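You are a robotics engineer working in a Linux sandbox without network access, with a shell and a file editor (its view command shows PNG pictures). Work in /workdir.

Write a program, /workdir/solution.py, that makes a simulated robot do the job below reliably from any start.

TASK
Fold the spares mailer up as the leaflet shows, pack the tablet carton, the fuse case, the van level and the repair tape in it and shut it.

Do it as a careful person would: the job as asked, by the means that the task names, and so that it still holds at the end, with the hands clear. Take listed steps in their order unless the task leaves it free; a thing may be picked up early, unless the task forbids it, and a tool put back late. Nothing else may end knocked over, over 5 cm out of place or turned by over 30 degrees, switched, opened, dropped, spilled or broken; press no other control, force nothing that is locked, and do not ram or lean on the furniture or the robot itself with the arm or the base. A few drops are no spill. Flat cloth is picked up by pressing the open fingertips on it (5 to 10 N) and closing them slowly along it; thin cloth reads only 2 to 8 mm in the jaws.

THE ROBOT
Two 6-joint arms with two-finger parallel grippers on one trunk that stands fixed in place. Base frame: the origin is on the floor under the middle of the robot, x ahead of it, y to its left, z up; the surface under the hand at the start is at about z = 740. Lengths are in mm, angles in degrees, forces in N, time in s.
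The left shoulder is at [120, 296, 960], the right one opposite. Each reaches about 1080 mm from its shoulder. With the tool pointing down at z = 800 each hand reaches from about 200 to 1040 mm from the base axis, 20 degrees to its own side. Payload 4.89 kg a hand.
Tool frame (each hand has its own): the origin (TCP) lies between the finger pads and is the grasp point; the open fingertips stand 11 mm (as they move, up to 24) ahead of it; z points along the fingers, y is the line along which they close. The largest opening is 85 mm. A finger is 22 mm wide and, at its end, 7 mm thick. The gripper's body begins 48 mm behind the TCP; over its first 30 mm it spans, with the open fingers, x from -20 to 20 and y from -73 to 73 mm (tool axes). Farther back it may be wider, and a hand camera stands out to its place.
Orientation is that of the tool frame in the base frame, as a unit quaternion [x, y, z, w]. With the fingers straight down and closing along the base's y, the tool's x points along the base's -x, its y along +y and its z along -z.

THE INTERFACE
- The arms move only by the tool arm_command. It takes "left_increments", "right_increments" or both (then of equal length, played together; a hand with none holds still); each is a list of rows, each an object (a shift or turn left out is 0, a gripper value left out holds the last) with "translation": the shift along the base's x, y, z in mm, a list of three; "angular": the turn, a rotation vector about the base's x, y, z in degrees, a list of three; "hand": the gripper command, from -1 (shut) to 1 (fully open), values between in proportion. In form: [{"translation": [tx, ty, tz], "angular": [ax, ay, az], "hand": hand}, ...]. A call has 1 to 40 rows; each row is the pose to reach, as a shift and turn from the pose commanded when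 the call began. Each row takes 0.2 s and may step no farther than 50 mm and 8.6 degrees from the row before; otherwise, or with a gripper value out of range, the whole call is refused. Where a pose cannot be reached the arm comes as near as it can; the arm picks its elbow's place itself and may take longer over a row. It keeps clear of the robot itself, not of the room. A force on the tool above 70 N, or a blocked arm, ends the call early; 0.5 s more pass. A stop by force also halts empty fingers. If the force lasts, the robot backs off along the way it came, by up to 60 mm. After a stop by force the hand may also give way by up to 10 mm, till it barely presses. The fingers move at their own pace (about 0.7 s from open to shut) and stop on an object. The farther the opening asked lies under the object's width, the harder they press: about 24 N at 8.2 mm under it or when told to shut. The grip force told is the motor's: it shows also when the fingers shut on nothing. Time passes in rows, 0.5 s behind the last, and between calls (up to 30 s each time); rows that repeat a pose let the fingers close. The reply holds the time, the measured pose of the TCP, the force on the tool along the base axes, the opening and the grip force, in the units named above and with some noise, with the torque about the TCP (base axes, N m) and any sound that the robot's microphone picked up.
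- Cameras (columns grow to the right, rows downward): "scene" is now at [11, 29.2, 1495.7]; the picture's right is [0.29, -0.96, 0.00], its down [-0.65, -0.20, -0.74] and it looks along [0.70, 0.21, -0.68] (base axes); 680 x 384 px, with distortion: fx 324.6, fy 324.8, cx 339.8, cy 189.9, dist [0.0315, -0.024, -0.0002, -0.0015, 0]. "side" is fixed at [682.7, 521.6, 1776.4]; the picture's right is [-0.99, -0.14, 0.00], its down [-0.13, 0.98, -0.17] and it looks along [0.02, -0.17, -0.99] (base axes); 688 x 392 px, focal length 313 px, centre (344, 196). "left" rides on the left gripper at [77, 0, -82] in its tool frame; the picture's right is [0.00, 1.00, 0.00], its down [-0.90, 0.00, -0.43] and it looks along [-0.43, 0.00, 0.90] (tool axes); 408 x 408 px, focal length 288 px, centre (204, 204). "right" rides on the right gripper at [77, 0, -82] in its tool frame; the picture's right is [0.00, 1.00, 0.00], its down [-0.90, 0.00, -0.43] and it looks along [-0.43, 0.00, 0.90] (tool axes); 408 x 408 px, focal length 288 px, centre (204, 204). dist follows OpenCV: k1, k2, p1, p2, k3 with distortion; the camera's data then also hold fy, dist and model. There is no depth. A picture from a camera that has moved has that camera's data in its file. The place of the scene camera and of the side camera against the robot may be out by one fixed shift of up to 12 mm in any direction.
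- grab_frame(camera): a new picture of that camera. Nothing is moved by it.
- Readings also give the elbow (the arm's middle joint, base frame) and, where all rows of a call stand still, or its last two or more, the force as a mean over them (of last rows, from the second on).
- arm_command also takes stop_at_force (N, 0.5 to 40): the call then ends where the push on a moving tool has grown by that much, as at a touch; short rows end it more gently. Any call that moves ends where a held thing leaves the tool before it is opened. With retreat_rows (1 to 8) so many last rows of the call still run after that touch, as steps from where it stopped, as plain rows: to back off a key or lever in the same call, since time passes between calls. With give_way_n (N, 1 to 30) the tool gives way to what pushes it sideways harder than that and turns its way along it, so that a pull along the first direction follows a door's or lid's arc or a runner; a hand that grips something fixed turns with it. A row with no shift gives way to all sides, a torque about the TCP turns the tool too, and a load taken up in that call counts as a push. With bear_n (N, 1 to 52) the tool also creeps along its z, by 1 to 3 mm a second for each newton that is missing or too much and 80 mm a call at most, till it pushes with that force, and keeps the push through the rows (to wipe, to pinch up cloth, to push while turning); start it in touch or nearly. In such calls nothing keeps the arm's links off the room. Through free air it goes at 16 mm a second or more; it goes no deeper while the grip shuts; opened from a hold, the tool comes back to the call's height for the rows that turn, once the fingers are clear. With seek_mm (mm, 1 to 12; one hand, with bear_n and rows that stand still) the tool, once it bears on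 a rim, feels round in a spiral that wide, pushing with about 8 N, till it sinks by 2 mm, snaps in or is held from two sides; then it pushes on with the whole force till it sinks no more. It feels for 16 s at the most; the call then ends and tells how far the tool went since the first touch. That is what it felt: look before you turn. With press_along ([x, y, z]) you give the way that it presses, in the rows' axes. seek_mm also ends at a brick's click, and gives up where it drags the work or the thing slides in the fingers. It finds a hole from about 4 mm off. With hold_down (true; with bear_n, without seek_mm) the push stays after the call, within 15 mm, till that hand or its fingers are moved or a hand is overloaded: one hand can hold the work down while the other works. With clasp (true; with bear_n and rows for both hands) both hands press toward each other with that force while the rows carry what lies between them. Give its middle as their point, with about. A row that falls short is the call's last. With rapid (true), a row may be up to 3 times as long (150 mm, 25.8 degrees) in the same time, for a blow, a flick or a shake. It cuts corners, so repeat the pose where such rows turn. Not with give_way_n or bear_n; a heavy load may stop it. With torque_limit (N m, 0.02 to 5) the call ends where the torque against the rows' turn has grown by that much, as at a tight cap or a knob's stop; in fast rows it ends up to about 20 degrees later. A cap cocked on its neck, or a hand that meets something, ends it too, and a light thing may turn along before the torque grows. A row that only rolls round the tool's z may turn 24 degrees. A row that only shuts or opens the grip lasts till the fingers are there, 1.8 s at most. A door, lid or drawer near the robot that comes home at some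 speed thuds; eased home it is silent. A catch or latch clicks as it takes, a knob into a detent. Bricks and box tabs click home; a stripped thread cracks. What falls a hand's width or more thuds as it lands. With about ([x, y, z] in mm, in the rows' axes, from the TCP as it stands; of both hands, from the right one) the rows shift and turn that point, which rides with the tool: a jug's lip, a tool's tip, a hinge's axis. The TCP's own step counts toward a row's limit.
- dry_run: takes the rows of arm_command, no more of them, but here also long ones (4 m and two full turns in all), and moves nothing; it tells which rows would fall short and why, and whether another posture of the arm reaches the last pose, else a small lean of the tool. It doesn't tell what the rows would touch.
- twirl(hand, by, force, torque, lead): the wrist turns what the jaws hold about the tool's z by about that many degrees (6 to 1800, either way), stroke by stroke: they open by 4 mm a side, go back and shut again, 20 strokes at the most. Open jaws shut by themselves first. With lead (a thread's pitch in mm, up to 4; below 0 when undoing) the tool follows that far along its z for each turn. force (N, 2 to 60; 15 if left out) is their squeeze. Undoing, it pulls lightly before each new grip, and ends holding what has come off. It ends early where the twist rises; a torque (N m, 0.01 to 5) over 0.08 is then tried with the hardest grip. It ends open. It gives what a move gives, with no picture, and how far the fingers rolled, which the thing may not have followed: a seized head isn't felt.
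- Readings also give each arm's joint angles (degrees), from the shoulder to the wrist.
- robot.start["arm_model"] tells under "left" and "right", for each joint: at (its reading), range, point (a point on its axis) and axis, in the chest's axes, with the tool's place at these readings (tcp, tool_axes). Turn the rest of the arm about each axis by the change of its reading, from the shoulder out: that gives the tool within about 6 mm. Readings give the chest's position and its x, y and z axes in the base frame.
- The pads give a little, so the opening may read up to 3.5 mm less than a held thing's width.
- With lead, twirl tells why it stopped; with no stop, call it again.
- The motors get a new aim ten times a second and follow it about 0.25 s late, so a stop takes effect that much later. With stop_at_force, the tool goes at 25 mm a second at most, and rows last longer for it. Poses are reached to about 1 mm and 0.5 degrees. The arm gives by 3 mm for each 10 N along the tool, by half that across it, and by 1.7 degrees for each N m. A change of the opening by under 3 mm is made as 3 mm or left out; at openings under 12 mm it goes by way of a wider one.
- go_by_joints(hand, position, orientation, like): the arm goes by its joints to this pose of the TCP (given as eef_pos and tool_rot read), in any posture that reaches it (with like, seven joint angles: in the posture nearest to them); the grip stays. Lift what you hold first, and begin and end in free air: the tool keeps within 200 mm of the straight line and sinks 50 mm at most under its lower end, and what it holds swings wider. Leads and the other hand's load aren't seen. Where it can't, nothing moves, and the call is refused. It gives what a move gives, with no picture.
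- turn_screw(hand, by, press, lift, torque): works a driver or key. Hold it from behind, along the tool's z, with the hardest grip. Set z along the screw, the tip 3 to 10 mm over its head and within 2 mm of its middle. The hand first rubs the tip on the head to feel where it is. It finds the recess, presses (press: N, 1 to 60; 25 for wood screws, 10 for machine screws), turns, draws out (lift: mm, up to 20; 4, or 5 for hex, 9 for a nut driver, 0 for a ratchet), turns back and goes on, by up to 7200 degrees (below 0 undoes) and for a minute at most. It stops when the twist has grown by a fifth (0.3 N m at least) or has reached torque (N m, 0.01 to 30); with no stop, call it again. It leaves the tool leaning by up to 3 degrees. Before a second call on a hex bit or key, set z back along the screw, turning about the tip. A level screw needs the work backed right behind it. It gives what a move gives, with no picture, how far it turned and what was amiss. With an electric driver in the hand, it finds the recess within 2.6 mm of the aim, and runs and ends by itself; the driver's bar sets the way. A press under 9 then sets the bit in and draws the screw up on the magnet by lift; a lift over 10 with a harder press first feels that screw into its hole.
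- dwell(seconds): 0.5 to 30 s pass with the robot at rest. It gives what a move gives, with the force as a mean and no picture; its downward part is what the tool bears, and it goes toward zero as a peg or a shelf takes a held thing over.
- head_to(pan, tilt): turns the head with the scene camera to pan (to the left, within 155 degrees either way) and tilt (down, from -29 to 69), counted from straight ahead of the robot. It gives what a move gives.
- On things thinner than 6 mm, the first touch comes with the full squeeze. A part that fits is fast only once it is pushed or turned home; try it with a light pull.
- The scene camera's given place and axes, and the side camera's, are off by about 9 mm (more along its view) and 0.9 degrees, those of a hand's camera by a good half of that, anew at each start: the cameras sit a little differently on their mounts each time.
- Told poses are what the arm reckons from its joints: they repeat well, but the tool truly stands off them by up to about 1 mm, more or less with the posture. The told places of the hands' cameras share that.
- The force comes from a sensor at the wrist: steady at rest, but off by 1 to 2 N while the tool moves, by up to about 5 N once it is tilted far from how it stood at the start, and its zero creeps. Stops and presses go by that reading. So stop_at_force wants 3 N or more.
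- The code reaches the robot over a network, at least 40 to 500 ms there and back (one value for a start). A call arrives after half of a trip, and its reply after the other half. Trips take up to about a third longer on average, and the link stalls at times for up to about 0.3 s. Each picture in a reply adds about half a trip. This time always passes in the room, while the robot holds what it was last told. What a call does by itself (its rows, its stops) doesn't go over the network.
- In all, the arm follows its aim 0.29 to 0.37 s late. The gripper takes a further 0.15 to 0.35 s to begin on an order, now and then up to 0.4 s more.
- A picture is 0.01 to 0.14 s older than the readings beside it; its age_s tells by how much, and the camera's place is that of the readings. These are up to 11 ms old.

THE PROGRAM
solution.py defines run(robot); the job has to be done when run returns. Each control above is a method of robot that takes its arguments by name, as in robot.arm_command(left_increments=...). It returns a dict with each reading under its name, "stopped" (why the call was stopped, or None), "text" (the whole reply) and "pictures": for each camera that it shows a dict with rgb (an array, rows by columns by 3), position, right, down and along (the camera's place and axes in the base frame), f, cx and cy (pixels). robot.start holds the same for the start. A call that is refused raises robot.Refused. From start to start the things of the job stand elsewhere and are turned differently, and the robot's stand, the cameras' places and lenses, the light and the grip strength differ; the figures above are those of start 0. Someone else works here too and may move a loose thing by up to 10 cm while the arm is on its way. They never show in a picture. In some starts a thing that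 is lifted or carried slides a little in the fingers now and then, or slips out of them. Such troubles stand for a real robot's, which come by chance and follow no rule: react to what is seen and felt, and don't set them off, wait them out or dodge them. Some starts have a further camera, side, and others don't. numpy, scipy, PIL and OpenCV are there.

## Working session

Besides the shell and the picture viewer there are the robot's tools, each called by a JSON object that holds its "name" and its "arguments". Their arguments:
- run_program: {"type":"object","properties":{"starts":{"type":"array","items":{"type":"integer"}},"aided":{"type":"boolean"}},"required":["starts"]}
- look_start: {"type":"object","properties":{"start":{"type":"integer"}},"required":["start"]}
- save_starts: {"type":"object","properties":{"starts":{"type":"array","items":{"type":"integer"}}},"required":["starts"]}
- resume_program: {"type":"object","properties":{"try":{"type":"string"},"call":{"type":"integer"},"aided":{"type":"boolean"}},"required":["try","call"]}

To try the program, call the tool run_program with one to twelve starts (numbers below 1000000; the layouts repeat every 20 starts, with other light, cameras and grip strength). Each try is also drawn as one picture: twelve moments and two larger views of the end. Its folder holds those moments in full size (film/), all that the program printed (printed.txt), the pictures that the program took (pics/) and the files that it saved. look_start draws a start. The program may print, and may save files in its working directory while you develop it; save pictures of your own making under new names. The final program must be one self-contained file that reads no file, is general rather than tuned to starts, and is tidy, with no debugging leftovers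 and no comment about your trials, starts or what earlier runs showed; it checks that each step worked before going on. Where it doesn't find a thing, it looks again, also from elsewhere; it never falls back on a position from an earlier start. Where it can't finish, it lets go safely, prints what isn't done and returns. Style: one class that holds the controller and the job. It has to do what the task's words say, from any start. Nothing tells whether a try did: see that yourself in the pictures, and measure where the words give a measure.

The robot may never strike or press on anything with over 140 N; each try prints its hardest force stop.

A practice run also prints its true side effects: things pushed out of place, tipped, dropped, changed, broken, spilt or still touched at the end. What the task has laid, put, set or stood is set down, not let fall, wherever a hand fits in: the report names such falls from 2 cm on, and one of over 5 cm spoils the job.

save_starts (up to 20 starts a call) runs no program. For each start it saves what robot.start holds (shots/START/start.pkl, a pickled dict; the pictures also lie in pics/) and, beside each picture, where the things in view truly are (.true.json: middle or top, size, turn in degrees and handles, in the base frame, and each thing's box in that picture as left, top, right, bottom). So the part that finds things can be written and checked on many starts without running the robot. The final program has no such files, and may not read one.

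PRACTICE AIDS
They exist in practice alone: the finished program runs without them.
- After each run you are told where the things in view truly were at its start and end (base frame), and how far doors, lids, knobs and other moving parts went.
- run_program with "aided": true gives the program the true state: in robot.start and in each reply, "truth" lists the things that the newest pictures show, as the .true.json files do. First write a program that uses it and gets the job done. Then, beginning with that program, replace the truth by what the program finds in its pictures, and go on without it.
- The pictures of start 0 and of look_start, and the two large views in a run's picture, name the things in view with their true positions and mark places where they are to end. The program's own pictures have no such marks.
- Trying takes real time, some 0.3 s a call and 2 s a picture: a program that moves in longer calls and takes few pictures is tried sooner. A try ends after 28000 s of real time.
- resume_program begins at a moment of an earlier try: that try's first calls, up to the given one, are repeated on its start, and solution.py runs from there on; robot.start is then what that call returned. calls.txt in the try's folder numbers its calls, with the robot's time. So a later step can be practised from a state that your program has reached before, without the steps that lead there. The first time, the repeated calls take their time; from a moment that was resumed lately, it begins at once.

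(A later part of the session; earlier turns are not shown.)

{"name": "run_program", "arguments": {"starts": [200,201,202,203,204,205,206,207,208,209,210,211]}}

```text
start 200: the program ran to its end; ended at 880 s after 426 calls; force stops 0; side effects: none; picture: runs/052_start200/film.png
truly, at the start (base frame, mm): spares mailer middle [752.0, 404.0, 741.0], turned -103.0 degrees; tablet carton middle [1110.0, 373.0, 749.0], turned -134.0 degrees; spares mailer inside top [755.0, 403.0, 743.0], turned -103.0 degrees; fuse case middle [925.0, 605.0, 749.0], turned 14.0 degrees; van level middle [775.0, 108.0, 748.0], turned 84.0 degrees; repair tape middle [590.0, 99.0, 749.0], turned 19.0 degrees; spares mailer front wall middle [669.0, 423.0, 741.0], turned to 0.0 degrees (shut 90.0, open 0.0); spares mailer right front ear middle [642.0, 307.0, 741.0], turned to -0.0 degrees (shut 90.0, open 0.0); spares mailer left front ear middle [697.0, 540.0, 741.0], turned to -0.0 degrees (shut 90.0, open 0.0); spares mailer right outer wall middle [722.0, 280.0, 741.0], turned to -0.0 degrees (shut 90.0, open 0.0); spares mailer left outer wall middle [781.0, 528.0, 741.0], turned to -0.0 degrees (shut 90.0, open 0.0); spares mailer right wall top middle [715.0, 248.0, 741.0], turned to 0.0 degrees (shut 90.0, open 0.0); spares mailer right inner wall middle [707.0, 217.0, 741.0], turned to 0.0 degrees (shut 90.0, open 0.0); spares mailer left wall top middle [788.0, 559.0, 741.0], turned to 0.0 degrees (shut 90.0, open 0.0); spares mailer left inner wall middle [796.0, 590.0, 741.0], turned to 0.0 degrees (shut 90.0, open 0.0); spares mailer back wall middle [835.0, 384.0, 741.0], turned to -0.0 degrees (shut 90.0, open 0.0)
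truly, at the end (base frame, mm): spares mailer middle [399.0, 48.0, 741.0], turned -93.0 degrees; tablet carton middle [409.0, 81.0, 752.0], turned 178.0 degrees; spares mailer inside top [403.0, 48.0, 743.0], turned -93.0 degrees; fuse case middle [376.0, 17.0, 752.0], turned -3.0 degrees; van level middle [379.0, 81.0, 770.0], turned -2.0 degrees; repair tape middle [372.0, 17.0, 770.0], turned -26.0 degrees; spares mailer right wall top middle [394.0, -47.0, 800.0], turned to 82.6 degrees (shut 90.0, open 0.0); spares mailer right lid wing middle [390.0, -39.0, 796.0], turned to 88.8 degrees (shut 90.0, open 0.0); spares mailer right outer wall middle [394.0, -51.0, 771.0], turned to 89.6 degrees (shut 90.0, open 0.0); spares mailer right back ear middle [425.0, -49.0, 769.0], turned to 89.5 degrees (shut 90.0, open 0.0); spares mailer right inner wall middle [394.0, -43.0, 772.0], turned to 96.6 degrees (shut 90.0, open 0.0); spares mailer right front ear middle [362.0, -45.0, 769.0], turned to 89.5 degrees (shut 90.0, open 0.0)
truly, parts that move: spares mailer front wall turns from 90 (shut) to 0 (open) degrees: 0 at the start, 0 to 139.9 on the way, 90 at the end; spares mailer right front ear turns from 90 (shut) to 0 (open) degrees: -0 at the start, -7.3 to 161 on the way, 89.5 at the end; spares mailer left front ear turns from 90 (shut) to 0 (open) degrees: -0 at the start, -7.3 to 161.4 on the way, 89.5 at the end; spares mailer right outer wall turns from 90 (shut) to 0 (open) degrees: -0 at the start, -0 to 90.3 on the way, 89.6 at the end; spares mailer left outer wall turns from 90 (shut) to 0 (open) degrees: -0 at the start, -0 to 90 on the way, 89.6 at the end; spares mailer right wall top turns from 90 (shut) to 0 (open) degrees: 0 at the start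, 0 to 92.1 on the way, 82.6 at the end; spares mailer right inner wall turns from 90 (shut) to 0 (open) degrees: 0 at the start, 0 to 109.6 on the way, 96.6 at the end; spares mailer left wall top turns from 90 (shut) to 0 (open) degrees: 0 at the start, 0 to 98.1 on the way, 83.3 at the end

start 201: the program ran to its end; ended at 910 s after 382 calls; force stops 0; side effects: none; picture: runs/052_start201/film.png
truly, at the start (base frame, mm): spares mailer middle [755.0, 407.0, 741.0], turned -130.0 degrees; tablet carton middle [1003.0, 647.0, 749.0], turned 34.0 degrees; spares mailer inside top [758.0, 405.0, 743.0], turned -130.0 degrees; fuse case middle [1089.0, 455.0, 749.0], turned 41.0 degrees; van level middle [657.0, 154.0, 748.0], turned 85.0 degrees; repair tape middle [651.0, 16.0, 749.0], turned -153.0 degrees; spares mailer front wall middle [690.0, 463.0, 741.0], turned to 0.0 degrees (shut 90.0, open 0.0); spares mailer right front ear middle [613.0, 371.0, 741.0], turned to -0.0 degrees (shut 90.0, open 0.0); spares mailer left front ear middle [768.0, 553.0, 741.0], turned to -0.0 degrees (shut 90.0, open 0.0); spares mailer right inner wall middle [631.0, 261.0, 741.0], turned to 0.0 degrees (shut 90.0, open 0.0)
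truly, at the end (base frame, mm): spares mailer middle [502.0, 8.0, 741.0], turned -90.0 degrees; tablet carton middle [506.0, 41.0, 752.0], turned 0.0 degrees; spares mailer inside top [506.0, 8.0, 743.0], turned -90.0 degrees; fuse case middle [509.0, -23.0, 752.0], turned 0.0 degrees; van level middle [511.0, 40.0, 770.0], turned 0.0 degrees; repair tape middle [509.0, -25.0, 770.0], turned 169.0 degrees; spares mailer right wall top middle [502.0, -87.0, 800.0], turned to 81.7 degrees (shut 90.0, open 0.0); spares mailer right front ear middle [470.0, -87.0, 770.0], turned to 89.5 degrees (shut 90.0, open 0.0); spares mailer right outer wall middle [502.0, -90.0, 771.0], turned to 89.6 degrees (shut 90.0, open 0.0); spares mailer right lid wing middle [502.0, -79.0, 776.0], turned to 89.7 degrees (shut 90.0, open 0.0); spares mailer right inner wall middle [502.0, -83.0, 772.0], turned to 97.5 degrees (shut 90.0, open 0.0); spares mailer right back ear middle [533.0, -87.0, 769.0], turned to 89.5 degrees (shut 90.0, open 0.0); spares mailer lid middle [502.0, 8.0, 797.0], turned to 91.2 degrees (shut 90.0, open 0.0); spares mailer front wall middle [445.0, 8.0, 770.0], turned to 89.2 degrees (shut 90.0, open 0.0); spares mailer tuck flap middle [448.0, 8.0, 769.0], turned to 88.3 degrees (shut 90.0, open 0.0)
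truly, parts that move: spares mailer front wall turns from 90 (shut) to 0 (open) degrees: 0 at the start, 0 to 139.7 on the way, 89.2 at the end; spares mailer right front ear turns from 90 (shut) to 0 (open) degrees: -0 at the start, -7 to 161 on the way, 89.5 at the end; spares mailer left front ear turns from 90 (shut) to 0 (open) degrees: -0 at the start, -7 to 160.2 on the way, 89.5 at the end; spares mailer right inner wall turns from 90 (shut) to 0 (open) degrees: 0 at the start, 0 to 110 on the way, 97.5 at the end; spares mailer right wall top turns from 90 (shut) to 0 (open) degrees: 0 at the start, 0 to 91.9 on the way, 81.7 at the end; spares mailer right outer wall turns from 90 (shut) to 0 (open) degrees: -0 at the start, -0 to 90.3 on the way, 89.6 at the end; spares mailer right back ear turns from 90 (shut) to 0 (open) degrees: 0 at the start, 0 to 159.7 on the way, 89.5 at the end; spares mailer right lid wing turns from 90 (shut) to 0 (open) degrees: 0 at the start, 0 to 157.5 on the way, 89.7 at the end

start 202: the program ran to its end; ended at 825 s after 391 calls; force stops 0; side effects: none; picture: runs/052_start202/film.png
truly, at the start (base frame, mm): spares mailer middle [722.0, 390.0, 741.0], turned -141.0 degrees; tablet carton middle [1099.0, 363.0, 749.0], turned -91.0 degrees; spares mailer inside top [725.0, 387.0, 743.0], turned -141.0 degrees; fuse case middle [1061.0, 462.0, 749.0], turned 27.0 degrees; van level middle [583.0, 65.0, 748.0], turned 17.0 degrees; repair tape middle [775.0, 46.0, 749.0], turned -178.0 degrees; spares mailer right front ear middle [576.0, 379.0, 741.0], turned to -0.0 degrees (shut 90.0, open 0.0); spares mailer right lid wing middle [746.0, 189.0, 741.0], turned to 0.0 degrees (shut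 90.0, open 0.0); spares mailer right inner wall middle [574.0, 268.0, 741.0], turned to 0.0 degrees (shut 90.0, open 0.0); spares mailer right wall top middle [598.0, 288.0, 741.0], turned to 0.0 degrees (shut 90.0, open 0.0); spares mailer front wall middle [668.0, 456.0, 741.0], turned to 0.0 degrees (shut 90.0, open 0.0); spares mailer right back ear middle [683.0, 249.0, 741.0], turned to 0.0 degrees (shut 90.0, open 0.0); spares mailer right outer wall middle [623.0, 309.0, 741.0], turned to -0.0 degrees (shut 90.0, open 0.0); spares mailer tuck flap middle [880.0, 197.0, 741.0], turned to -0.0 degrees (shut 90.0, open 0.0); spares mailer lid middle [829.0, 259.0, 741.0], turned to -0.0 degrees (shut 90.0, open 0.0); spares mailer left front ear middle [761.0, 531.0, 741.0], turned to -0.0 degrees (shut 90.0, open 0.0)
truly, at the end (base frame, mm): spares mailer middle [505.0, 10.0, 741.0], turned -90.0 degrees; tablet carton middle [513.0, 42.0, 752.0], turned 0.0 degrees; spares mailer inside top [509.0, 10.0, 743.0], turned -90.0 degrees; fuse case middle [514.0, -23.0, 752.0], turned 0.0 degrees; van level middle [513.0, 42.0, 770.0], turned -1.0 degrees; repair tape middle [513.0, -23.0, 770.0], turned 148.0 degrees; spares mailer right wall top middle [505.0, -85.0, 800.0], turned to 82.1 degrees (shut 90.0, open 0.0); spares mailer right front ear middle [473.0, -85.0, 769.0], turned to 89.5 degrees (shut 90.0, open 0.0); spares mailer right outer wall middle [505.0, -89.0, 771.0], turned to 89.6 degrees (shut 90.0, open 0.0); spares mailer right inner wall middle [505.0, -82.0, 772.0], turned to 97.1 degrees (shut 90.0, open 0.0); spares mailer right lid wing middle [506.0, -76.0, 776.0], turned to 93.1 degrees (shut 90.0, open 0.0); spares mailer right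 back ear middle [536.0, -85.0, 769.0], turned to 89.5 degrees (shut 90.0, open 0.0); spares mailer lid middle [506.0, 10.0, 797.0], turned to 91.3 degrees (shut 90.0, open 0.0); spares mailer front wall middle [449.0, 10.0, 770.0], turned to 89.2 degrees (shut 90.0, open 0.0); spares mailer tuck flap middle [452.0, 10.0, 769.0], turned to 88.3 degrees (shut 90.0, open 0.0)
truly, parts that move: spares mailer right front ear turns from 90 (shut) to 0 (open) degrees: -0 at the start, -6.7 to 164.5 on the way, 89.5 at the end; spares mailer right lid wing turns from 90 (shut) to 0 (open) degrees: 0 at the start, 0 to 160.6 on the way, 93.1 at the end; spares mailer right inner wall turns from 90 (shut) to 0 (open) degrees: 0 at the start, 0 to 109.6 on the way, 97.1 at the end; spares mailer right wall top turns from 90 (shut) to 0 (open) degrees: 0 at the start, 0 to 90.8 on the way, 82.1 at the end; spares mailer front wall turns from 90 (shut) to 0 (open) degrees: 0 at the start, 0 to 139.5 on the way, 89.2 at the end; spares mailer right back ear turns from 90 (shut) to 0 (open) degrees: 0 at the start, 0 to 156.1 on the way, 89.5 at the end; spares mailer right outer wall turns from 90 (shut) to 0 (open) degrees: -0 at the start, -0 to 90.3 on the way, 89.6 at the end; spares mailer tuck flap turns from 90 (shut) to 0 (open) degrees: -0 at the start, -0 to 108.9 on the way, 88.3 at the end

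start 203: the program ran to its end; ended at 1024 s after 440 calls; force stops 0; side effects: none; picture: runs/052_start203/film.png
truly, at the start (base frame, mm): spares mailer middle [722.0, 257.0, 741.0], turned -96.0 degrees; tablet carton middle [1092.0, 431.0, 749.0], turned -130.0 degrees; spares mailer inside top [726.0, 257.0, 743.0], turned -96.0 degrees; fuse case middle [918.0, 428.0, 749.0], turned -116.0 degrees; van level middle [601.0, 60.0, 748.0], turned -62.0 degrees; repair tape middle [793.0, 46.0, 749.0], turned 62.0 degrees; spares mailer right inner wall middle [701.0, 67.0, 741.0], turned to 0.0 degrees (shut 90.0, open 0.0); spares mailer right front ear middle [625.0, 147.0, 741.0], turned to -0.0 degrees (shut 90.0, open 0.0); spares mailer left front ear middle [651.0, 386.0, 741.0], turned to -0.0 degrees (shut 90.0, open 0.0); spares mailer right wall top middle [705.0, 99.0, 741.0], turned to 0.0 degrees (shut 90.0, open 0.0); spares mailer right outer wall middle [708.0, 131.0, 741.0], turned to -0.0 degrees (shut 90.0, open 0.0); spares mailer left inner wall middle [742.0, 448.0, 741.0], turned to 0.0 degrees (shut 90.0, open 0.0); spares mailer left wall top middle [739.0, 416.0, 741.0], turned to 0.0 degrees (shut 90.0, open 0.0); spares mailer left outer wall middle [735.0, 384.0, 741.0], turned to -0.0 degrees (shut 90.0, open 0.0); spares mailer front wall middle [637.0, 266.0, 741.0], turned to 0.0 degrees (shut 90.0, open 0.0); spares mailer right back ear middle [793.0, 129.0, 741.0], turned to 0.0 degrees (shut 90.0, open 0.0)
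truly, at the end (base frame, mm): spares mailer middle [464.0, 60.0, 741.0], turned -90.0 degrees; tablet carton middle [477.0, 94.0, 752.0], turned -180.0 degrees; spares mailer inside top [468.0, 60.0, 743.0], turned -90.0 degrees; fuse case middle [480.0, 27.0, 752.0], turned 179.0 degrees; van level middle [479.0, 93.0, 770.0], turned 0.0 degrees; repair tape middle [480.0, 27.0, 770.0], turned 28.0 degrees; spares mailer right wall top middle [464.0, -35.0, 800.0], turned to 80.5 degrees (shut 90.0, open 0.0); spares mailer right outer wall middle [464.0, -38.0, 771.0], turned to 89.6 degrees (shut 90.0, open 0.0); spares mailer right front ear middle [433.0, -35.0, 769.0], turned to 89.5 degrees (shut 90.0, open 0.0); spares mailer right inner wall middle [464.0, -31.0, 772.0], turned to 98.6 degrees (shut 90.0, open 0.0); spares mailer right lid wing middle [465.0, -27.0, 776.0], turned to 89.0 degrees (shut 90.0, open 0.0); spares mailer right back ear middle [496.0, -35.0, 769.0], turned to 89.5 degrees (shut 90.0, open 0.0)
truly, parts that move: spares mailer right inner wall turns from 90 (shut) to 0 (open) degrees: 0 at the start, 0 to 109.7 on the way, 98.6 at the end; spares mailer right front ear turns from 90 (shut) to 0 (open) degrees: -0 at the start, -6.7 to 160.5 on the way, 89.5 at the end; spares mailer left front ear turns from 90 (shut) to 0 (open) degrees: -0 at the start, -6.7 to 164.5 on the way, 89.5 at the end; spares mailer right wall top turns from 90 (shut) to 0 (open) degrees: 0 at the start, 0 to 90.3 on the way, 80.5 at the end; spares mailer right outer wall turns from 90 (shut) to 0 (open) degrees: -0 at the start, -0 to 90.3 on the way, 89.6 at the end; spares mailer left inner wall turns from 90 (shut) to 0 (open) degrees: 0 at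 the start, 0 to 109.6 on the way, 96 at the end; spares mailer left wall top turns from 90 (shut) to 0 (open) degrees: 0 at the start, 0 to 98.1 on the way, 83.3 at the end; spares mailer left outer wall turns from 90 (shut) to 0 (open) degrees: -0 at the start, -0 to 90 on the way, 89.6 at the end

start 204: the program ran to its end; ended at 857 s after 407 calls; force stops 0; side effects: none; picture: runs/052_start204/film.png
truly, at the start (base frame, mm): spares mailer middle [779.0, 151.0, 741.0], turned -173.0 degrees; tablet carton middle [1025.0, -16.0, 749.0], turned 1.0 degrees; spares mailer inside top [779.0, 147.0, 743.0], turned -173.0 degrees; fuse case middle [1059.0, 198.0, 749.0], turned 129.0 degrees; van level middle [467.0, 126.0, 748.0], turned -37.0 degrees; repair tape middle [583.0, -121.0, 749.0], turned -21.0 degrees; spares mailer right front ear middle [649.0, 220.0, 741.0], turned to -0.0 degrees (shut 90.0, open 0.0); leaflet middle [740.0, -310.0, 873.0], turned -178.0 degrees; spares mailer right lid wing middle [692.0, -31.0, 741.0], turned to 0.0 degrees (shut 90.0, open 0.0); spares mailer front wall middle [768.0, 236.0, 741.0], turned to 0.0 degrees (shut 90.0, open 0.0); spares mailer right back ear middle [670.0, 53.0, 741.0], turned to 0.0 degrees (shut 90.0, open 0.0); spares mailer right wall top middle [620.0, 132.0, 741.0], turned to 0.0 degrees (shut 90.0, open 0.0); spares mailer right inner wall middle [588.0, 128.0, 741.0], turned to 0.0 degrees (shut 90.0, open 0.0); spares mailer right outer wall middle [652.0, 136.0, 741.0], turned to -0.0 degrees (shut 90.0, open 0.0); spares mailer tuck flap middle [810.0, -96.0, 741.0], turned to -0.0 degrees (shut 90.0, open 0.0); spares mailer lid middle [800.0, -17.0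, 741.0], turned to -0.0 degrees (shut 90.0, open 0.0)
truly, at the end (base frame, mm): spares mailer middle [432.0, 86.0, 741.0], turned -91.0 degrees; tablet carton middle [438.0, 119.0, 752.0], turned -1.0 degrees; spares mailer inside top [436.0, 85.0, 743.0], turned -91.0 degrees; fuse case middle [439.0, 52.0, 752.0], turned 179.0 degrees; van level middle [442.0, 118.0, 770.0], turned 179.0 degrees; repair tape middle [438.0, 52.0, 770.0], turned -52.0 degrees; leaflet middle [740.0, -310.0, 873.0], turned -178.0 degrees; spares mailer right wall top middle [430.0, -10.0, 800.0], turned to 81.1 degrees (shut 90.0, open 0.0); spares mailer right outer wall middle [430.0, -13.0, 771.0], turned to 89.6 degrees (shut 90.0, open 0.0); spares mailer right inner wall middle [430.0, -6.0, 772.0], turned to 98.1 degrees (shut 90.0, open 0.0); spares mailer right front ear middle [398.0, -9.0, 770.0], turned to 89.5 degrees (shut 90.0, open 0.0); spares mailer right lid wing middle [431.0, -2.0, 776.0], turned to 89.0 degrees (shut 90.0, open 0.0); spares mailer right back ear middle [461.0, -10.0, 769.0], turned to 89.5 degrees (shut 90.0, open 0.0)
truly, parts that move: spares mailer right front ear turns from 90 (shut) to 0 (open) degrees: -0 at the start, -6.7 to 166 on the way, 89.5 at the end; spares mailer right lid wing turns from 90 (shut) to 0 (open) degrees: 0 at the start, 0 to 157.3 on the way, 89 at the end; spares mailer front wall turns from 90 (shut) to 0 (open) degrees: 0 at the start, 0 to 139.6 on the way, 89.2 at the end; spares mailer right back ear turns from 90 (shut) to 0 (open) degrees: 0 at the start, 0 to 156.5 on the way, 89.5 at the end; spares mailer right wall top turns from 90 (shut) to 0 (open) degrees: 0 at the start, 0 to 90.8 on the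 way, 81.1 at the end; spares mailer right inner wall turns from 90 (shut) to 0 (open) degrees: 0 at the start, 0 to 109.4 on the way, 98.1 at the end; spares mailer right outer wall turns from 90 (shut) to 0 (open) degrees: -0 at the start, -0 to 90.3 on the way, 89.6 at the end; spares mailer tuck flap turns from 90 (shut) to 0 (open) degrees: -0 at the start, -0 to 113 on the way, 88.3 at the end

start 205: the program ran to its end; ended at 852 s after 404 calls; force stops 0; side effects: none; picture: runs/052_start205/film.png
truly, at the start (base frame, mm): spares mailer middle [722.0, 352.0, 741.0], turned -156.0 degrees; tablet carton middle [1018.0, 422.0, 749.0], turned 132.0 degrees; spares mailer inside top [724.0, 349.0, 743.0], turned -156.0 degrees; fuse case middle [1097.0, 458.0, 749.0], turned 133.0 degrees; van level middle [542.0, 132.0, 748.0], turned -18.0 degrees; repair tape middle [844.0, -36.0, 749.0], turned 134.0 degrees; spares mailer right front ear middle [579.0, 380.0, 741.0], turned to -0.0 degrees (shut 90.0, open 0.0); spares mailer right inner wall middle [547.0, 274.0, 741.0], turned to 0.0 degrees (shut 90.0, open 0.0); spares mailer right wall top middle [576.0, 287.0, 741.0], turned to 0.0 degrees (shut 90.0, open 0.0); spares mailer right outer wall middle [606.0, 300.0, 741.0], turned to -0.0 degrees (shut 90.0, open 0.0); spares mailer front wall middle [688.0, 430.0, 741.0], turned to 0.0 degrees (shut 90.0, open 0.0); spares mailer right back ear middle [647.0, 227.0, 741.0], turned to 0.0 degrees (shut 90.0, open 0.0); spares mailer right lid wing middle [693.0, 153.0, 741.0], turned to 0.0 degrees (shut 90.0, open 0.0); spares mailer back wall middle [757.0, 274.0, 741.0], turned to -0.0 degrees (shut 90.0, open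 0.0); spares mailer tuck flap middle [824.0, 125.0, 741.0], turned to -0.0 degrees (shut 90.0, open 0.0)
truly, at the end (base frame, mm): spares mailer middle [500.0, 56.0, 741.0], turned -92.0 degrees; tablet carton middle [505.0, 90.0, 752.0], turned 178.0 degrees; spares mailer inside top [504.0, 56.0, 743.0], turned -92.0 degrees; fuse case middle [507.0, 24.0, 752.0], turned 178.0 degrees; van level middle [508.0, 88.0, 770.0], turned -1.0 degrees; repair tape middle [505.0, 23.0, 770.0], turned 105.0 degrees; spares mailer right wall top middle [497.0, -39.0, 800.0], turned to 81.7 degrees (shut 90.0, open 0.0); spares mailer right front ear middle [465.0, -38.0, 770.0], turned to 89.5 degrees (shut 90.0, open 0.0); spares mailer right outer wall middle [497.0, -42.0, 771.0], turned to 89.6 degrees (shut 90.0, open 0.0); spares mailer right inner wall middle [497.0, -35.0, 772.0], turned to 97.5 degrees (shut 90.0, open 0.0); spares mailer right lid wing middle [497.0, -30.0, 776.0], turned to 92.2 degrees (shut 90.0, open 0.0); spares mailer right back ear middle [528.0, -40.0, 769.0], turned to 89.5 degrees (shut 90.0, open 0.0)
truly, parts that move: spares mailer right front ear turns from 90 (shut) to 0 (open) degrees: -0 at the start, -6.4 to 160.2 on the way, 89.5 at the end; spares mailer right inner wall turns from 90 (shut) to 0 (open) degrees: 0 at the start, 0 to 109.9 on the way, 97.5 at the end; spares mailer right wall top turns from 90 (shut) to 0 (open) degrees: 0 at the start, 0 to 89.1 on the way, 81.7 at the end; spares mailer right outer wall turns from 90 (shut) to 0 (open) degrees: -0 at the start, -0 to 90.3 on the way, 89.6 at the end; spares mailer front wall turns from 90 (shut) to 0 (open) degrees: 0 at the start, 0 to 139.1 on the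 way, 89.2 at the end; spares mailer right back ear turns from 90 (shut) to 0 (open) degrees: 0 at the start, 0 to 159.3 on the way, 89.5 at the end; spares mailer right lid wing turns from 90 (shut) to 0 (open) degrees: 0 at the start, -0.1 to 158.7 on the way, 92.2 at the end; spares mailer back wall turns from 90 (shut) to 0 (open) degrees: -0 at the start, -0 to 91.2 on the way, 91.2 at the end

start 206: the program ran to its end; ended at 953 s after 412 calls; force stops 0; side effects: none; picture: runs/052_start206/film.png
truly, at the start (base frame, mm): spares mailer middle [793.0, 153.0, 741.0], turned -172.0 degrees; tablet carton middle [1019.0, -23.0, 749.0], turned -120.0 degrees; spares mailer inside top [794.0, 149.0, 743.0], turned -172.0 degrees; fuse case middle [1080.0, 147.0, 749.0], turned -123.0 degrees; van level middle [421.0, -6.0, 748.0], turned -75.0 degrees; repair tape middle [610.0, -25.0, 749.0], turned 78.0 degrees; spares mailer right front ear middle [663.0, 220.0, 741.0], turned to -0.0 degrees (shut 90.0, open 0.0); spares mailer front wall middle [782.0, 238.0, 741.0], turned to 0.0 degrees (shut 90.0, open 0.0); spares mailer right lid wing middle [709.0, -30.0, 741.0], turned to 0.0 degrees (shut 90.0, open 0.0); spares mailer right outer wall middle [667.0, 136.0, 741.0], turned to -0.0 degrees (shut 90.0, open 0.0); spares mailer right wall top middle [635.0, 132.0, 741.0], turned to 0.0 degrees (shut 90.0, open 0.0); spares mailer right inner wall middle [603.0, 127.0, 741.0], turned to 0.0 degrees (shut 90.0, open 0.0); spares mailer left front ear middle [900.0, 253.0, 741.0], turned to -0.0 degrees (shut 90.0, open 0.0); spares mailer right back ear middle [686.0, 54.0, 741.0], turned to 0.0 degrees (shut 90.0,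 open 0.0); spares mailer tuck flap middle [827.0, -94.0, 741.0], turned to -0.0 degrees (shut 90.0, open 0.0); spares mailer left outer wall middle [919.0, 170.0, 741.0], turned to -0.0 degrees (shut 90.0, open 0.0)
truly, at the end (base frame, mm): spares mailer middle [520.0, 87.0, 741.0], turned -91.0 degrees; tablet carton middle [527.0, 118.0, 752.0], turned 180.0 degrees; spares mailer inside top [524.0, 87.0, 743.0], turned -91.0 degrees; fuse case middle [527.0, 54.0, 752.0], turned -1.0 degrees; van level middle [531.0, 118.0, 770.0], turned 180.0 degrees; repair tape middle [529.0, 52.0, 770.0], turned 1.0 degrees; spares mailer right wall top middle [518.0, -8.0, 800.0], turned to 79.8 degrees (shut 90.0, open 0.0); spares mailer right front ear middle [486.0, -8.0, 770.0], turned to 89.5 degrees (shut 90.0, open 0.0); spares mailer right outer wall middle [518.0, -12.0, 771.0], turned to 89.6 degrees (shut 90.0, open 0.0); spares mailer right inner wall middle [518.0, -5.0, 772.0], turned to 99.4 degrees (shut 90.0, open 0.0); spares mailer right lid wing middle [519.0, 0.0, 776.0], turned to 90.3 degrees (shut 90.0, open 0.0)
truly, parts that move: spares mailer right front ear turns from 90 (shut) to 0 (open) degrees: -0 at the start, -7.5 to 166.1 on the way, 89.5 at the end; spares mailer front wall turns from 90 (shut) to 0 (open) degrees: 0 at the start, 0 to 140 on the way, 89.2 at the end; spares mailer right lid wing turns from 90 (shut) to 0 (open) degrees: 0 at the start, 0 to 155.1 on the way, 90.3 at the end; spares mailer right outer wall turns from 90 (shut) to 0 (open) degrees: -0 at the start, -0 to 90.3 on the way, 89.6 at the end; spares mailer right wall top turns from 90 (shut) to 0 (open) degrees: 0 at the start, 0 to 91.2 on the way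, 79.8 at the end; spares mailer right inner wall turns from 90 (shut) to 0 (open) degrees: 0 at the start, 0 to 110 on the way, 99.4 at the end; spares mailer left front ear turns from 90 (shut) to 0 (open) degrees: -0 at the start, -7.5 to 162.4 on the way, 89.5 at the end; spares mailer right back ear turns from 90 (shut) to 0 (open) degrees: 0 at the start, 0 to 156.2 on the way, 89.5 at the end

start 207: the program ran to its end; ended at 862 s after 407 calls; force stops 0; side effects: none; picture: runs/052_start207/film.png
truly, at the start (base frame, mm): spares mailer middle [748.0, 359.0, 741.0], turned -116.0 degrees; tablet carton middle [1058.0, 505.0, 749.0], turned 104.0 degrees; spares mailer inside top [752.0, 358.0, 743.0], turned -116.0 degrees; fuse case middle [946.0, 470.0, 749.0], turned 47.0 degrees; van level middle [572.0, 169.0, 748.0], turned 68.0 degrees; repair tape middle [718.0, 73.0, 749.0], turned 24.0 degrees; spares mailer right inner wall middle [664.0, 187.0, 741.0], turned to 0.0 degrees (shut 90.0, open 0.0); spares mailer right wall top middle [678.0, 216.0, 741.0], turned to 0.0 degrees (shut 90.0, open 0.0); spares mailer front wall middle [671.0, 397.0, 741.0], turned to 0.0 degrees (shut 90.0, open 0.0); spares mailer right front ear middle [620.0, 288.0, 741.0], turned to -0.0 degrees (shut 90.0, open 0.0); spares mailer right outer wall middle [692.0, 245.0, 741.0], turned to -0.0 degrees (shut 90.0, open 0.0); spares mailer right back ear middle [771.0, 215.0, 741.0], turned to 0.0 degrees (shut 90.0, open 0.0); spares mailer left front ear middle [725.0, 504.0, 741.0], turned to -0.0 degrees (shut 90.0, open 0.0)
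truly, at the end (base frame, mm): spares mailer middle [486.0, 52.0, 741.0], turned -90.0 degrees; tablet carton middle [496.0, 84.0, 752.0], turned -180.0 degrees; spares mailer inside top [490.0, 52.0, 743.0], turned -90.0 degrees; fuse case middle [499.0, 20.0, 752.0], turned 0.0 degrees; van level middle [501.0, 85.0, 770.0], turned 0.0 degrees; repair tape middle [500.0, 20.0, 770.0], turned -13.0 degrees; spares mailer right wall top middle [486.0, -44.0, 800.0], turned to 81.0 degrees (shut 90.0, open 0.0); spares mailer right front ear middle [454.0, -44.0, 769.0], turned to 89.5 degrees (shut 90.0, open 0.0); spares mailer right outer wall middle [486.0, -47.0, 771.0], turned to 89.6 degrees (shut 90.0, open 0.0); spares mailer right inner wall middle [486.0, -40.0, 772.0], turned to 98.2 degrees (shut 90.0, open 0.0); spares mailer right lid wing middle [487.0, -34.0, 776.0], turned to 92.4 degrees (shut 90.0, open 0.0); spares mailer right back ear middle [517.0, -43.0, 769.0], turned to 89.5 degrees (shut 90.0, open 0.0)
truly, parts that move: spares mailer right inner wall turns from 90 (shut) to 0 (open) degrees: 0 at the start, 0 to 109.1 on the way, 98.2 at the end; spares mailer right wall top turns from 90 (shut) to 0 (open) degrees: 0 at the start, 0 to 88.8 on the way, 81 at the end; spares mailer front wall turns from 90 (shut) to 0 (open) degrees: 0 at the start, 0 to 139.3 on the way, 89.4 at the end; spares mailer right front ear turns from 90 (shut) to 0 (open) degrees: -0 at the start, -6.7 to 161.4 on the way, 89.5 at the end; spares mailer right outer wall turns from 90 (shut) to 0 (open) degrees: -0 at the start, -0 to 90.3 on the way, 89.6 at the end; spares mailer right back ear turns from 90 (shut) to 0 (open) degrees: 0 at the start, 0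 to 158.7 on the way, 89.5 at the end; spares mailer left front ear turns from 90 (shut) to 0 (open) degrees: -0 at the start, -6.7 to 163.7 on the way, 89.5 at the end; spares mailer right lid wing turns from 90 (shut) to 0 (open) degrees: 0 at the start, 0 to 159.4 on the way, 92.4 at the end

start 208: the program ran to its end; ended at 813 s after 391 calls; force stops 0; side effects: none; picture: runs/052_start208/film.png
truly, at the start (base frame, mm): spares mailer middle [798.0, 337.0, 741.0], turned -142.0 degrees; tablet carton middle [1061.0, 353.0, 749.0], turned -23.0 degrees; spares mailer inside top [800.0, 333.0, 743.0], turned -142.0 degrees; fuse case middle [1060.0, 580.0, 749.0], turned 15.0 degrees; van level middle [687.0, -17.0, 748.0], turned -139.0 degrees; repair tape middle [698.0, 125.0, 749.0], turned -50.0 degrees; spares mailer right front ear middle [652.0, 328.0, 741.0], turned to -0.0 degrees (shut 90.0, open 0.0); spares mailer right inner wall middle [648.0, 218.0, 741.0], turned to 0.0 degrees (shut 90.0, open 0.0); spares mailer right wall top middle [673.0, 237.0, 741.0], turned to 0.0 degrees (shut 90.0, open 0.0); spares mailer right back ear middle [756.0, 196.0, 741.0], turned to 0.0 degrees (shut 90.0, open 0.0); spares mailer front wall middle [745.0, 403.0, 741.0], turned to 0.0 degrees (shut 90.0, open 0.0); spares mailer right outer wall middle [698.0, 257.0, 741.0], turned to -0.0 degrees (shut 90.0, open 0.0); spares mailer right lid wing middle [819.0, 136.0, 741.0], turned to 0.0 degrees (shut 90.0, open 0.0)
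truly, at the end (base frame, mm): spares mailer middle [495.0, 49.0, 741.0], turned -92.0 degrees; tablet carton middle [501.0, 81.0, 752.0], turned -2.0 degrees; spares mailer inside top [499.0, 49.0, 743.0], turned -92.0 degrees; fuse case middle [501.0, 16.0, 752.0], turned -2.0 degrees; van level middle [504.0, 82.0, 770.0], turned 178.0 degrees; repair tape middle [501.0, 17.0, 770.0], turned -92.0 degrees; spares mailer right wall top middle [493.0, -46.0, 800.0], turned to 81.3 degrees (shut 90.0, open 0.0); spares mailer right front ear middle [461.0, -45.0, 769.0], turned to 89.5 degrees (shut 90.0, open 0.0); spares mailer right outer wall middle [493.0, -50.0, 771.0], turned to 89.6 degrees (shut 90.0, open 0.0); spares mailer right inner wall middle [493.0, -43.0, 772.0], turned to 97.9 degrees (shut 90.0, open 0.0); spares mailer right lid wing middle [493.0, -37.0, 776.0], turned to 92.1 degrees (shut 90.0, open 0.0); spares mailer right back ear middle [524.0, -47.0, 769.0], turned to 89.5 degrees (shut 90.0, open 0.0)
truly, parts that move: spares mailer right front ear turns from 90 (shut) to 0 (open) degrees: -0 at the start, -7 to 162.3 on the way, 89.5 at the end; spares mailer right inner wall turns from 90 (shut) to 0 (open) degrees: 0 at the start, 0 to 110.4 on the way, 97.9 at the end; spares mailer right wall top turns from 90 (shut) to 0 (open) degrees: 0 at the start, 0 to 92.2 on the way, 81.3 at the end; spares mailer right back ear turns from 90 (shut) to 0 (open) degrees: 0 at the start, 0 to 159.3 on the way, 89.5 at the end; spares mailer front wall turns from 90 (shut) to 0 (open) degrees: 0 at the start, 0 to 139.7 on the way, 89.3 at the end; spares mailer right outer wall turns from 90 (shut) to 0 (open) degrees: -0 at the start,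 -0 to 90.3 on the way, 89.6 at the end; spares mailer right lid wing turns from 90 (shut) to 0 (open) degrees: 0 at the start, 0 to 158.9 on the way, 92.1 at the end; spares mailer back wall turns from 90 (shut) to 0 (open) degrees: -0 at the start, -0 to 91.2 on the way, 91.2 at the end

start 209: the program ran to its end; ended at 902 s after 410 calls; force stops 0; side effects: none; picture: runs/052_start209/film.png
truly, at the start (base frame, mm): spares mailer middle [775.0, 133.0, 741.0], turned 156.0 degrees; tablet carton middle [1004.0, 180.0, 749.0], turned -24.0 degrees; spares mailer inside top [773.0, 129.0, 743.0], turned 156.0 degrees; fuse case middle [1061.0, -79.0, 749.0], turned -175.0 degrees; van level middle [503.0, 43.0, 748.0], turned 131.0 degrees; repair tape middle [486.0, -49.0, 749.0], turned 37.0 degrees; spares mailer tuck flap middle [673.0, -95.0, 741.0], turned to -0.0 degrees (shut 90.0, open 0.0); spares mailer right front ear middle [699.0, 259.0, 741.0], turned to -0.0 degrees (shut 90.0, open 0.0); spares mailer right inner wall middle [599.0, 211.0, 741.0], turned to 0.0 degrees (shut 90.0, open 0.0); spares mailer right wall top middle [628.0, 198.0, 741.0], turned to 0.0 degrees (shut 90.0, open 0.0); spares mailer right outer wall middle [658.0, 185.0, 741.0], turned to -0.0 degrees (shut 90.0, open 0.0); spares mailer right lid wing middle [606.0, 21.0, 741.0], turned to 0.0 degrees (shut 90.0, open 0.0); spares mailer lid middle [706.0, -22.0, 741.0], turned to -0.0 degrees (shut 90.0, open 0.0); leaflet middle [881.0, -301.0, 873.0], turned -178.0 degrees; spares mailer front wall middle [809.0, 211.0, 741.0], turned to 0.0 degrees (shut 90.0, open 0.0); spares mailer left lid wing middle [804.0, -67.0, 741.0],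 turned to 0.0 degrees (shut 90.0, open 0.0)
truly, at the end (base frame, mm): spares mailer middle [500.0, 72.0, 741.0], turned -91.0 degrees; tablet carton middle [506.0, 105.0, 752.0], turned 180.0 degrees; spares mailer inside top [504.0, 72.0, 743.0], turned -91.0 degrees; fuse case middle [516.0, 40.0, 752.0], turned 180.0 degrees; van level middle [509.0, 105.0, 770.0], turned -1.0 degrees; repair tape middle [514.0, 40.0, 770.0], turned -12.0 degrees; spares mailer right wall top middle [498.0, -23.0, 800.0], turned to 82.6 degrees (shut 90.0, open 0.0); spares mailer right front ear middle [466.0, -23.0, 769.0], turned to 89.5 degrees (shut 90.0, open 0.0); spares mailer right outer wall middle [498.0, -27.0, 771.0], turned to 89.6 degrees (shut 90.0, open 0.0); spares mailer right inner wall middle [498.0, -20.0, 772.0], turned to 96.6 degrees (shut 90.0, open 0.0); spares mailer right lid wing middle [499.0, -15.0, 776.0], turned to 91.8 degrees (shut 90.0, open 0.0); spares mailer right back ear middle [530.0, -24.0, 769.0], turned to 89.5 degrees (shut 90.0, open 0.0)
truly, parts that move: spares mailer tuck flap turns from 90 (shut) to 0 (open) degrees: -0 at the start, -0 to 106 on the way, 88.1 at the end; spares mailer right front ear turns from 90 (shut) to 0 (open) degrees: -0 at the start, -7.4 to 165.7 on the way, 89.5 at the end; spares mailer right inner wall turns from 90 (shut) to 0 (open) degrees: 0 at the start, 0 to 109.7 on the way, 96.6 at the end; spares mailer right wall top turns from 90 (shut) to 0 (open) degrees: 0 at the start, 0 to 91.4 on the way, 82.6 at the end; spares mailer right outer wall turns from 90 (shut) to 0 (open) degrees: -0 at the start, -0 to 90.3 on the way, 89.6 at the end; spares mailer right lid wing turns from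 90 (shut) to 0 (open) degrees: 0 at the start, 0 to 157.9 on the way, 91.8 at the end; spares mailer lid turns from 90 (shut) to 0 (open) degrees: -0 at the start, -0.8 to 91.5 on the way, 91.5 at the end; spares mailer front wall turns from 90 (shut) to 0 (open) degrees: 0 at the start, 0 to 139.9 on the way, 89.4 at the end

start 210: the program ran to its end; ended at 795 s after 402 calls; force stops 0; side effects: none; picture: runs/052_start210/film.png
truly, at the start (base frame, mm): spares mailer middle [780.0, 334.0, 741.0], turned -106.0 degrees; tablet carton middle [1077.0, 455.0, 749.0], turned 84.0 degrees; spares mailer inside top [784.0, 333.0, 743.0], turned -106.0 degrees; fuse case middle [995.0, 548.0, 749.0], turned 28.0 degrees; van level middle [706.0, 51.0, 748.0], turned -101.0 degrees; repair tape middle [844.0, 97.0, 749.0], turned 54.0 degrees; spares mailer left front ear middle [732.0, 472.0, 741.0], turned to -0.0 degrees (shut 90.0, open 0.0); spares mailer front wall middle [698.0, 357.0, 741.0], turned to 0.0 degrees (shut 90.0, open 0.0); spares mailer right front ear middle [666.0, 242.0, 741.0], turned to -0.0 degrees (shut 90.0, open 0.0); spares mailer right inner wall middle [727.0, 150.0, 741.0], turned to 0.0 degrees (shut 90.0, open 0.0); spares mailer left outer wall middle [815.0, 456.0, 741.0], turned to -0.0 degrees (shut 90.0, open 0.0); spares mailer left wall top middle [824.0, 487.0, 741.0], turned to 0.0 degrees (shut 90.0, open 0.0); spares mailer left inner wall middle [833.0, 518.0, 741.0], turned to 0.0 degrees (shut 90.0, open 0.0); spares mailer right wall top middle [736.0, 180.0, 741.0], turned to 0.0 degrees (shut 90.0, open 0.0); spares mailer right outer wall middle [745.0, 211.0, 741.0], turned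 to -0.0 degrees (shut 90.0, open 0.0); spares mailer left back ear middle [894.0, 426.0, 741.0], turned to 0.0 degrees (shut 90.0, open 0.0)
truly, at the end (base frame, mm): spares mailer middle [496.0, 30.0, 741.0], turned -92.0 degrees; tablet carton middle [502.0, 63.0, 752.0], turned -2.0 degrees; spares mailer inside top [500.0, 30.0, 743.0], turned -92.0 degrees; fuse case middle [504.0, -2.0, 752.0], turned -2.0 degrees; van level middle [505.0, 63.0, 770.0], turned 178.0 degrees; repair tape middle [502.0, -2.0, 770.0], turned 14.0 degrees; spares mailer right wall top middle [493.0, -65.0, 800.0], turned to 82.0 degrees (shut 90.0, open 0.0); spares mailer right front ear middle [461.0, -64.0, 770.0], turned to 89.5 degrees (shut 90.0, open 0.0); spares mailer right outer wall middle [493.0, -68.0, 771.0], turned to 89.6 degrees (shut 90.0, open 0.0); spares mailer right inner wall middle [493.0, -61.0, 772.0], turned to 97.2 degrees (shut 90.0, open 0.0); spares mailer right lid wing middle [494.0, -56.0, 776.0], turned to 92.9 degrees (shut 90.0, open 0.0); spares mailer right back ear middle [524.0, -66.0, 769.0], turned to 89.5 degrees (shut 90.0, open 0.0)
truly, parts that move: spares mailer left front ear turns from 90 (shut) to 0 (open) degrees: -0 at the start, -7.9 to 162.8 on the way, 89.5 at the end; spares mailer front wall turns from 90 (shut) to 0 (open) degrees: 0 at the start, 0 to 140.1 on the way, 89.2 at the end; spares mailer right front ear turns from 90 (shut) to 0 (open) degrees: -0 at the start, -7.9 to 162.8 on the way, 89.5 at the end; spares mailer right inner wall turns from 90 (shut) to 0 (open) degrees: 0 at the start, 0 to 110.1 on the way, 97.2 at the end; spares mailer left outer wall turns from 90 (shut) to 0 (open) degrees: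 -0 at the start, -0 to 90 on the way, 89.6 at the end; spares mailer left wall top turns from 90 (shut) to 0 (open) degrees: 0 at the start, 0 to 98 on the way, 82.7 at the end; spares mailer left inner wall turns from 90 (shut) to 0 (open) degrees: 0 at the start, 0 to 108.7 on the way, 96.6 at the end; spares mailer right wall top turns from 90 (shut) to 0 (open) degrees: 0 at the start, 0 to 92 on the way, 82 at the end

start 211: the program ran to its end; ended at 810 s after 382 calls; force stops 0; side effects: none; picture: runs/052_start211/film.png
truly, at the start (base frame, mm): spares mailer middle [743.0, 390.0, 741.0], turned -107.0 degrees; tablet carton middle [960.0, 550.0, 749.0], turned 116.0 degrees; spares mailer inside top [747.0, 389.0, 743.0], turned -107.0 degrees; fuse case middle [1102.0, 439.0, 749.0], turned -43.0 degrees; van level middle [673.0, 100.0, 748.0], turned -49.0 degrees; repair tape middle [510.0, 144.0, 749.0], turned -160.0 degrees; spares mailer left front ear middle [697.0, 529.0, 741.0], turned to -0.0 degrees (shut 90.0, open 0.0); spares mailer front wall middle [661.0, 415.0, 741.0], turned to 0.0 degrees (shut 90.0, open 0.0); spares mailer left outer wall middle [780.0, 512.0, 741.0], turned to -0.0 degrees (shut 90.0, open 0.0); spares mailer left wall top middle [789.0, 543.0, 741.0], turned to 0.0 degrees (shut 90.0, open 0.0); spares mailer left inner wall middle [798.0, 574.0, 741.0], turned to 0.0 degrees (shut 90.0, open 0.0); spares mailer right inner wall middle [688.0, 207.0, 741.0], turned to 0.0 degrees (shut 90.0, open 0.0); spares mailer right wall top middle [697.0, 237.0, 741.0], turned to 0.0 degrees (shut 90.0, open 0.0); spares mailer right front ear middle [628.0, 300.0, 741.0], turned to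 -0.0 degrees (shut 90.0, open 0.0); spares mailer right outer wall middle [706.0, 268.0, 741.0], turned to -0.0 degrees (shut 90.0, open 0.0); spares mailer left back ear middle [858.0, 481.0, 741.0], turned to 0.0 degrees (shut 90.0, open 0.0)
truly, at the end (base frame, mm): spares mailer middle [508.0, 10.0, 741.0], turned -92.0 degrees; tablet carton middle [515.0, 43.0, 752.0], turned 178.0 degrees; spares mailer inside top [512.0, 10.0, 743.0], turned -92.0 degrees; fuse case middle [515.0, -22.0, 752.0], turned -2.0 degrees; van level middle [518.0, 44.0, 770.0], turned -2.0 degrees; repair tape middle [515.0, -22.0, 770.0], turned 146.0 degrees; spares mailer right wall top middle [506.0, -85.0, 800.0], turned to 81.9 degrees (shut 90.0, open 0.0); spares mailer right front ear middle [474.0, -84.0, 770.0], turned to 89.5 degrees (shut 90.0, open 0.0); spares mailer right outer wall middle [505.0, -89.0, 771.0], turned to 89.6 degrees (shut 90.0, open 0.0); spares mailer right inner wall middle [506.0, -81.0, 772.0], turned to 97.3 degrees (shut 90.0, open 0.0); spares mailer right lid wing middle [506.0, -77.0, 776.0], turned to 91.2 degrees (shut 90.0, open 0.0); spares mailer right back ear middle [537.0, -86.0, 769.0], turned to 89.5 degrees (shut 90.0, open 0.0); spares mailer lid middle [509.0, 10.0, 797.0], turned to 91.2 degrees (shut 90.0, open 0.0); spares mailer front wall middle [452.0, 12.0, 770.0], turned to 89.2 degrees (shut 90.0, open 0.0)
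truly, parts that move: spares mailer left front ear turns from 90 (shut) to 0 (open) degrees: -0 at the start, -6.8 to 161.9 on the way, 89.5 at the end; spares mailer front wall turns from 90 (shut) to 0 (open) degrees: 0 at the start, 0 to 139.6 on the way, 89.2 at the end; spares mailer left outer wall turns from 90 (shut) to 0 (open) degrees: -0 at the start, -0 to 90 on the way, 89.6 at the end; spares mailer left wall top turns from 90 (shut) to 0 (open) degrees: 0 at the start, 0 to 98.1 on the way, 81.1 at the end; spares mailer left inner wall turns from 90 (shut) to 0 (open) degrees: 0 at the start, 0 to 108.7 on the way, 98.1 at the end; spares mailer right inner wall turns from 90 (shut) to 0 (open) degrees: 0 at the start, 0 to 109.7 on the way, 97.3 at the end; spares mailer right wall top turns from 90 (shut) to 0 (open) degrees: 0 at the start, 0 to 91.3 on the way, 81.9 at the end; spares mailer right front ear turns from 90 (shut) to 0 (open) degrees: -0 at the start, -6.8 to 164 on the way, 89.5 at the end
```

```bash
cd /workdir; for d in runs/052_*; do echo "== $d"; grep -h "Trying\|Stopped\|folded, packed\|STOP\|crease lid\|could not" $d/log.txt | grep -v "shut_lid/shut\|crease_wing/fold_wing\|rub/twist" | cut -c1-170; done; awk '$1>=385' runs/052_start200/log.txt | tail -32 | cut -c1-150
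```

```text
== runs/052_start200
      crease lid 10.0 true None
Trying again: the lid will not stay shut.
      crease lid 0.0 true None
      crease lid 54.0 true None
Trying again: the lid will not stay shut.
      crease lid 54.0 true None
      crease lid 74.0 true None
Trying again: the lid will not stay shut.
      crease lid 74.0 true None
      crease lid 72.0 true None
Stopped: the lid will not stay shut.  Not done: shutting it.
== runs/052_start201
   STOP 203 stopped in row 3 (left hand): the held thing left the tool; the commanded pose is now the measured one steps/latch_side_wall
      crease lid 92.0 true None
      crease lid 92.0 true None
The mailer is folded, packed and shut.
== runs/052_start202
      crease lid 92.0 true None
      crease lid 92.0 true None
The mailer is folded, packed and shut.
== runs/052_start203
   STOP 201 stopped in row 11 (right hand): the held thing left the tool; the commanded pose is now the measured one steps/latch_side_wall
   STOP 221 stopped in row 6 (left hand): the held thing left the tool; the commanded pose is now the measured one steps/latch_side_wall
      crease lid 54.0 true None
Trying again: the lid will not stay shut.
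      crease lid 54.0 true None
      crease lid 54.0 true None
Trying again: the lid will not stay shut.
      crease lid 54.0 true None
      crease lid 92.0 true None
      crease lid 92.0 true None
The mailer is folded, packed and shut.
== runs/052_start204
   STOP 147 stopped in row 15 (left hand): the held thing left the tool; the commanded pose is now the measured one haul/set_aside
Trying again: the fuse case slipped out.
      crease lid 92.0 true None
      crease lid 92.0 true None
The mailer is folded, packed and shut.
== runs/052_start205
   STOP 68 stopped in row 13 (right hand): the held thing left the tool; the commanded pose is now the measured one haul/set_aside
Trying again: the van level slipped out.
      crease lid 92.0 true None
      crease lid 92.0 true None
The mailer is folded, packed and shut.
== runs/052_start206
   STOP 234 stopped in row 3 (left hand): the held thing left the tool; the commanded pose is now the measured one steps/latch_side_wall
      crease lid 92.0 true None
      crease lid 92.0 true None
The mailer is folded, packed and shut.
== runs/052_start207
      crease lid 54.0 true None
Trying again: the lid will not stay shut.
      crease lid 54.0 true None
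      crease lid 92.0 true None
      crease lid 92.0 true None
The mailer is folded, packed and shut.
== runs/052_start208
      crease lid 92.0 true None
      crease lid 92.0 true None
The mailer is folded, packed and shut.
== runs/052_start209
      crease lid 54.0 true None
Trying again: the lid will not stay shut.
      crease lid 54.0 true None
      crease lid 92.0 true None
      crease lid 92.0 true None
The mailer is folded, packed and shut.
== runs/052_start210
      crease lid 92.0 true None
      crease lid 92.0 true None
The mailer is folded, packed and shut.
== runs/052_start211
      crease lid 92.0 true None
      crease lid 92.0 true None
The mailer is folded, packed and shut.
      crease left back ear 98.0 true None
   TEXT 204 heard: click, click steps/latch_side_wall
      crease tuck 58.0 true None
      crease left wing 92.0 true None
      crease right wing 88.0 true None
   STOP 367 stopped in row 22 (right hand): the held thing left the tool; the commanded pose is now the measured one shut_lid/shut
      crease lid 10.0 true None
Trying again: the lid will not stay shut.
      crease lid 0.0 true None
387 t786 wait[3]   | L [ 0. -0. -0.] 85.2 R [-0.  2.  4.] 66.8
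389 t793 wait[3]   | L [ 0. -1.  0.] 85.2 R [1. 2. 1.] 85.2
392 t795 track r True 0.12/0.14/0.30/0.21/0.17 moved 6 
      crease lid 54.0 true None
Trying again: the lid will not stay shut.
395 t800 track r True 0.12/0.15/0.30/0.21/0.17 moved 0 
      crease lid 54.0 true None
   STOP 399 stopped in row 25 (right hand): the held thing left the tool; the commanded pose is now the measured one shut_lid/shut
404 t829 wait[3]   | L [-3. -1. -0.] 0.0 R [0. 0. 6.] 69.2
   STOP 405 stopped in row 3 (right hand): the held thing left the tool; the commanded pose is now the measured one shut_lid/shut
408 t842 wait[3]   | L [-1. -1. -0.] 0.0 R [1. 1. 2.] 84.8
411 t844 track r True 0.10/0.12/0.13/0.28/0.15 moved 30 
      crease lid 74.0 true None
Trying again: the lid will not stay shut.
414 t848 track r True 0.17/0.19/0.23/0.34/0.24 moved 1 
      crease lid 74.0 true None
419 t865 wait[3]   | L [ 0. -1.  0.] 0.0 R [ 1. -1.  6.] 69.2
   STOP 420 stopped in row 3 (right hand): the held thing left the tool; the commanded pose is now the measured one shut_lid/shut
422 t873 wait[3]   | L [-0. -1.  0.] 0.0 R [0. 1. 1.] 85.2
425 t874 track r True 0.11/0.13/0.17/0.29/0.14 moved 31 
      crease lid 72.0 true None
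Stopped: the lid will not stay shut.  Not done: shutting it.
426 t880 end   | L [-0. -1.  0.] 0.0 R [-1.  0. -0.] 85.2
```

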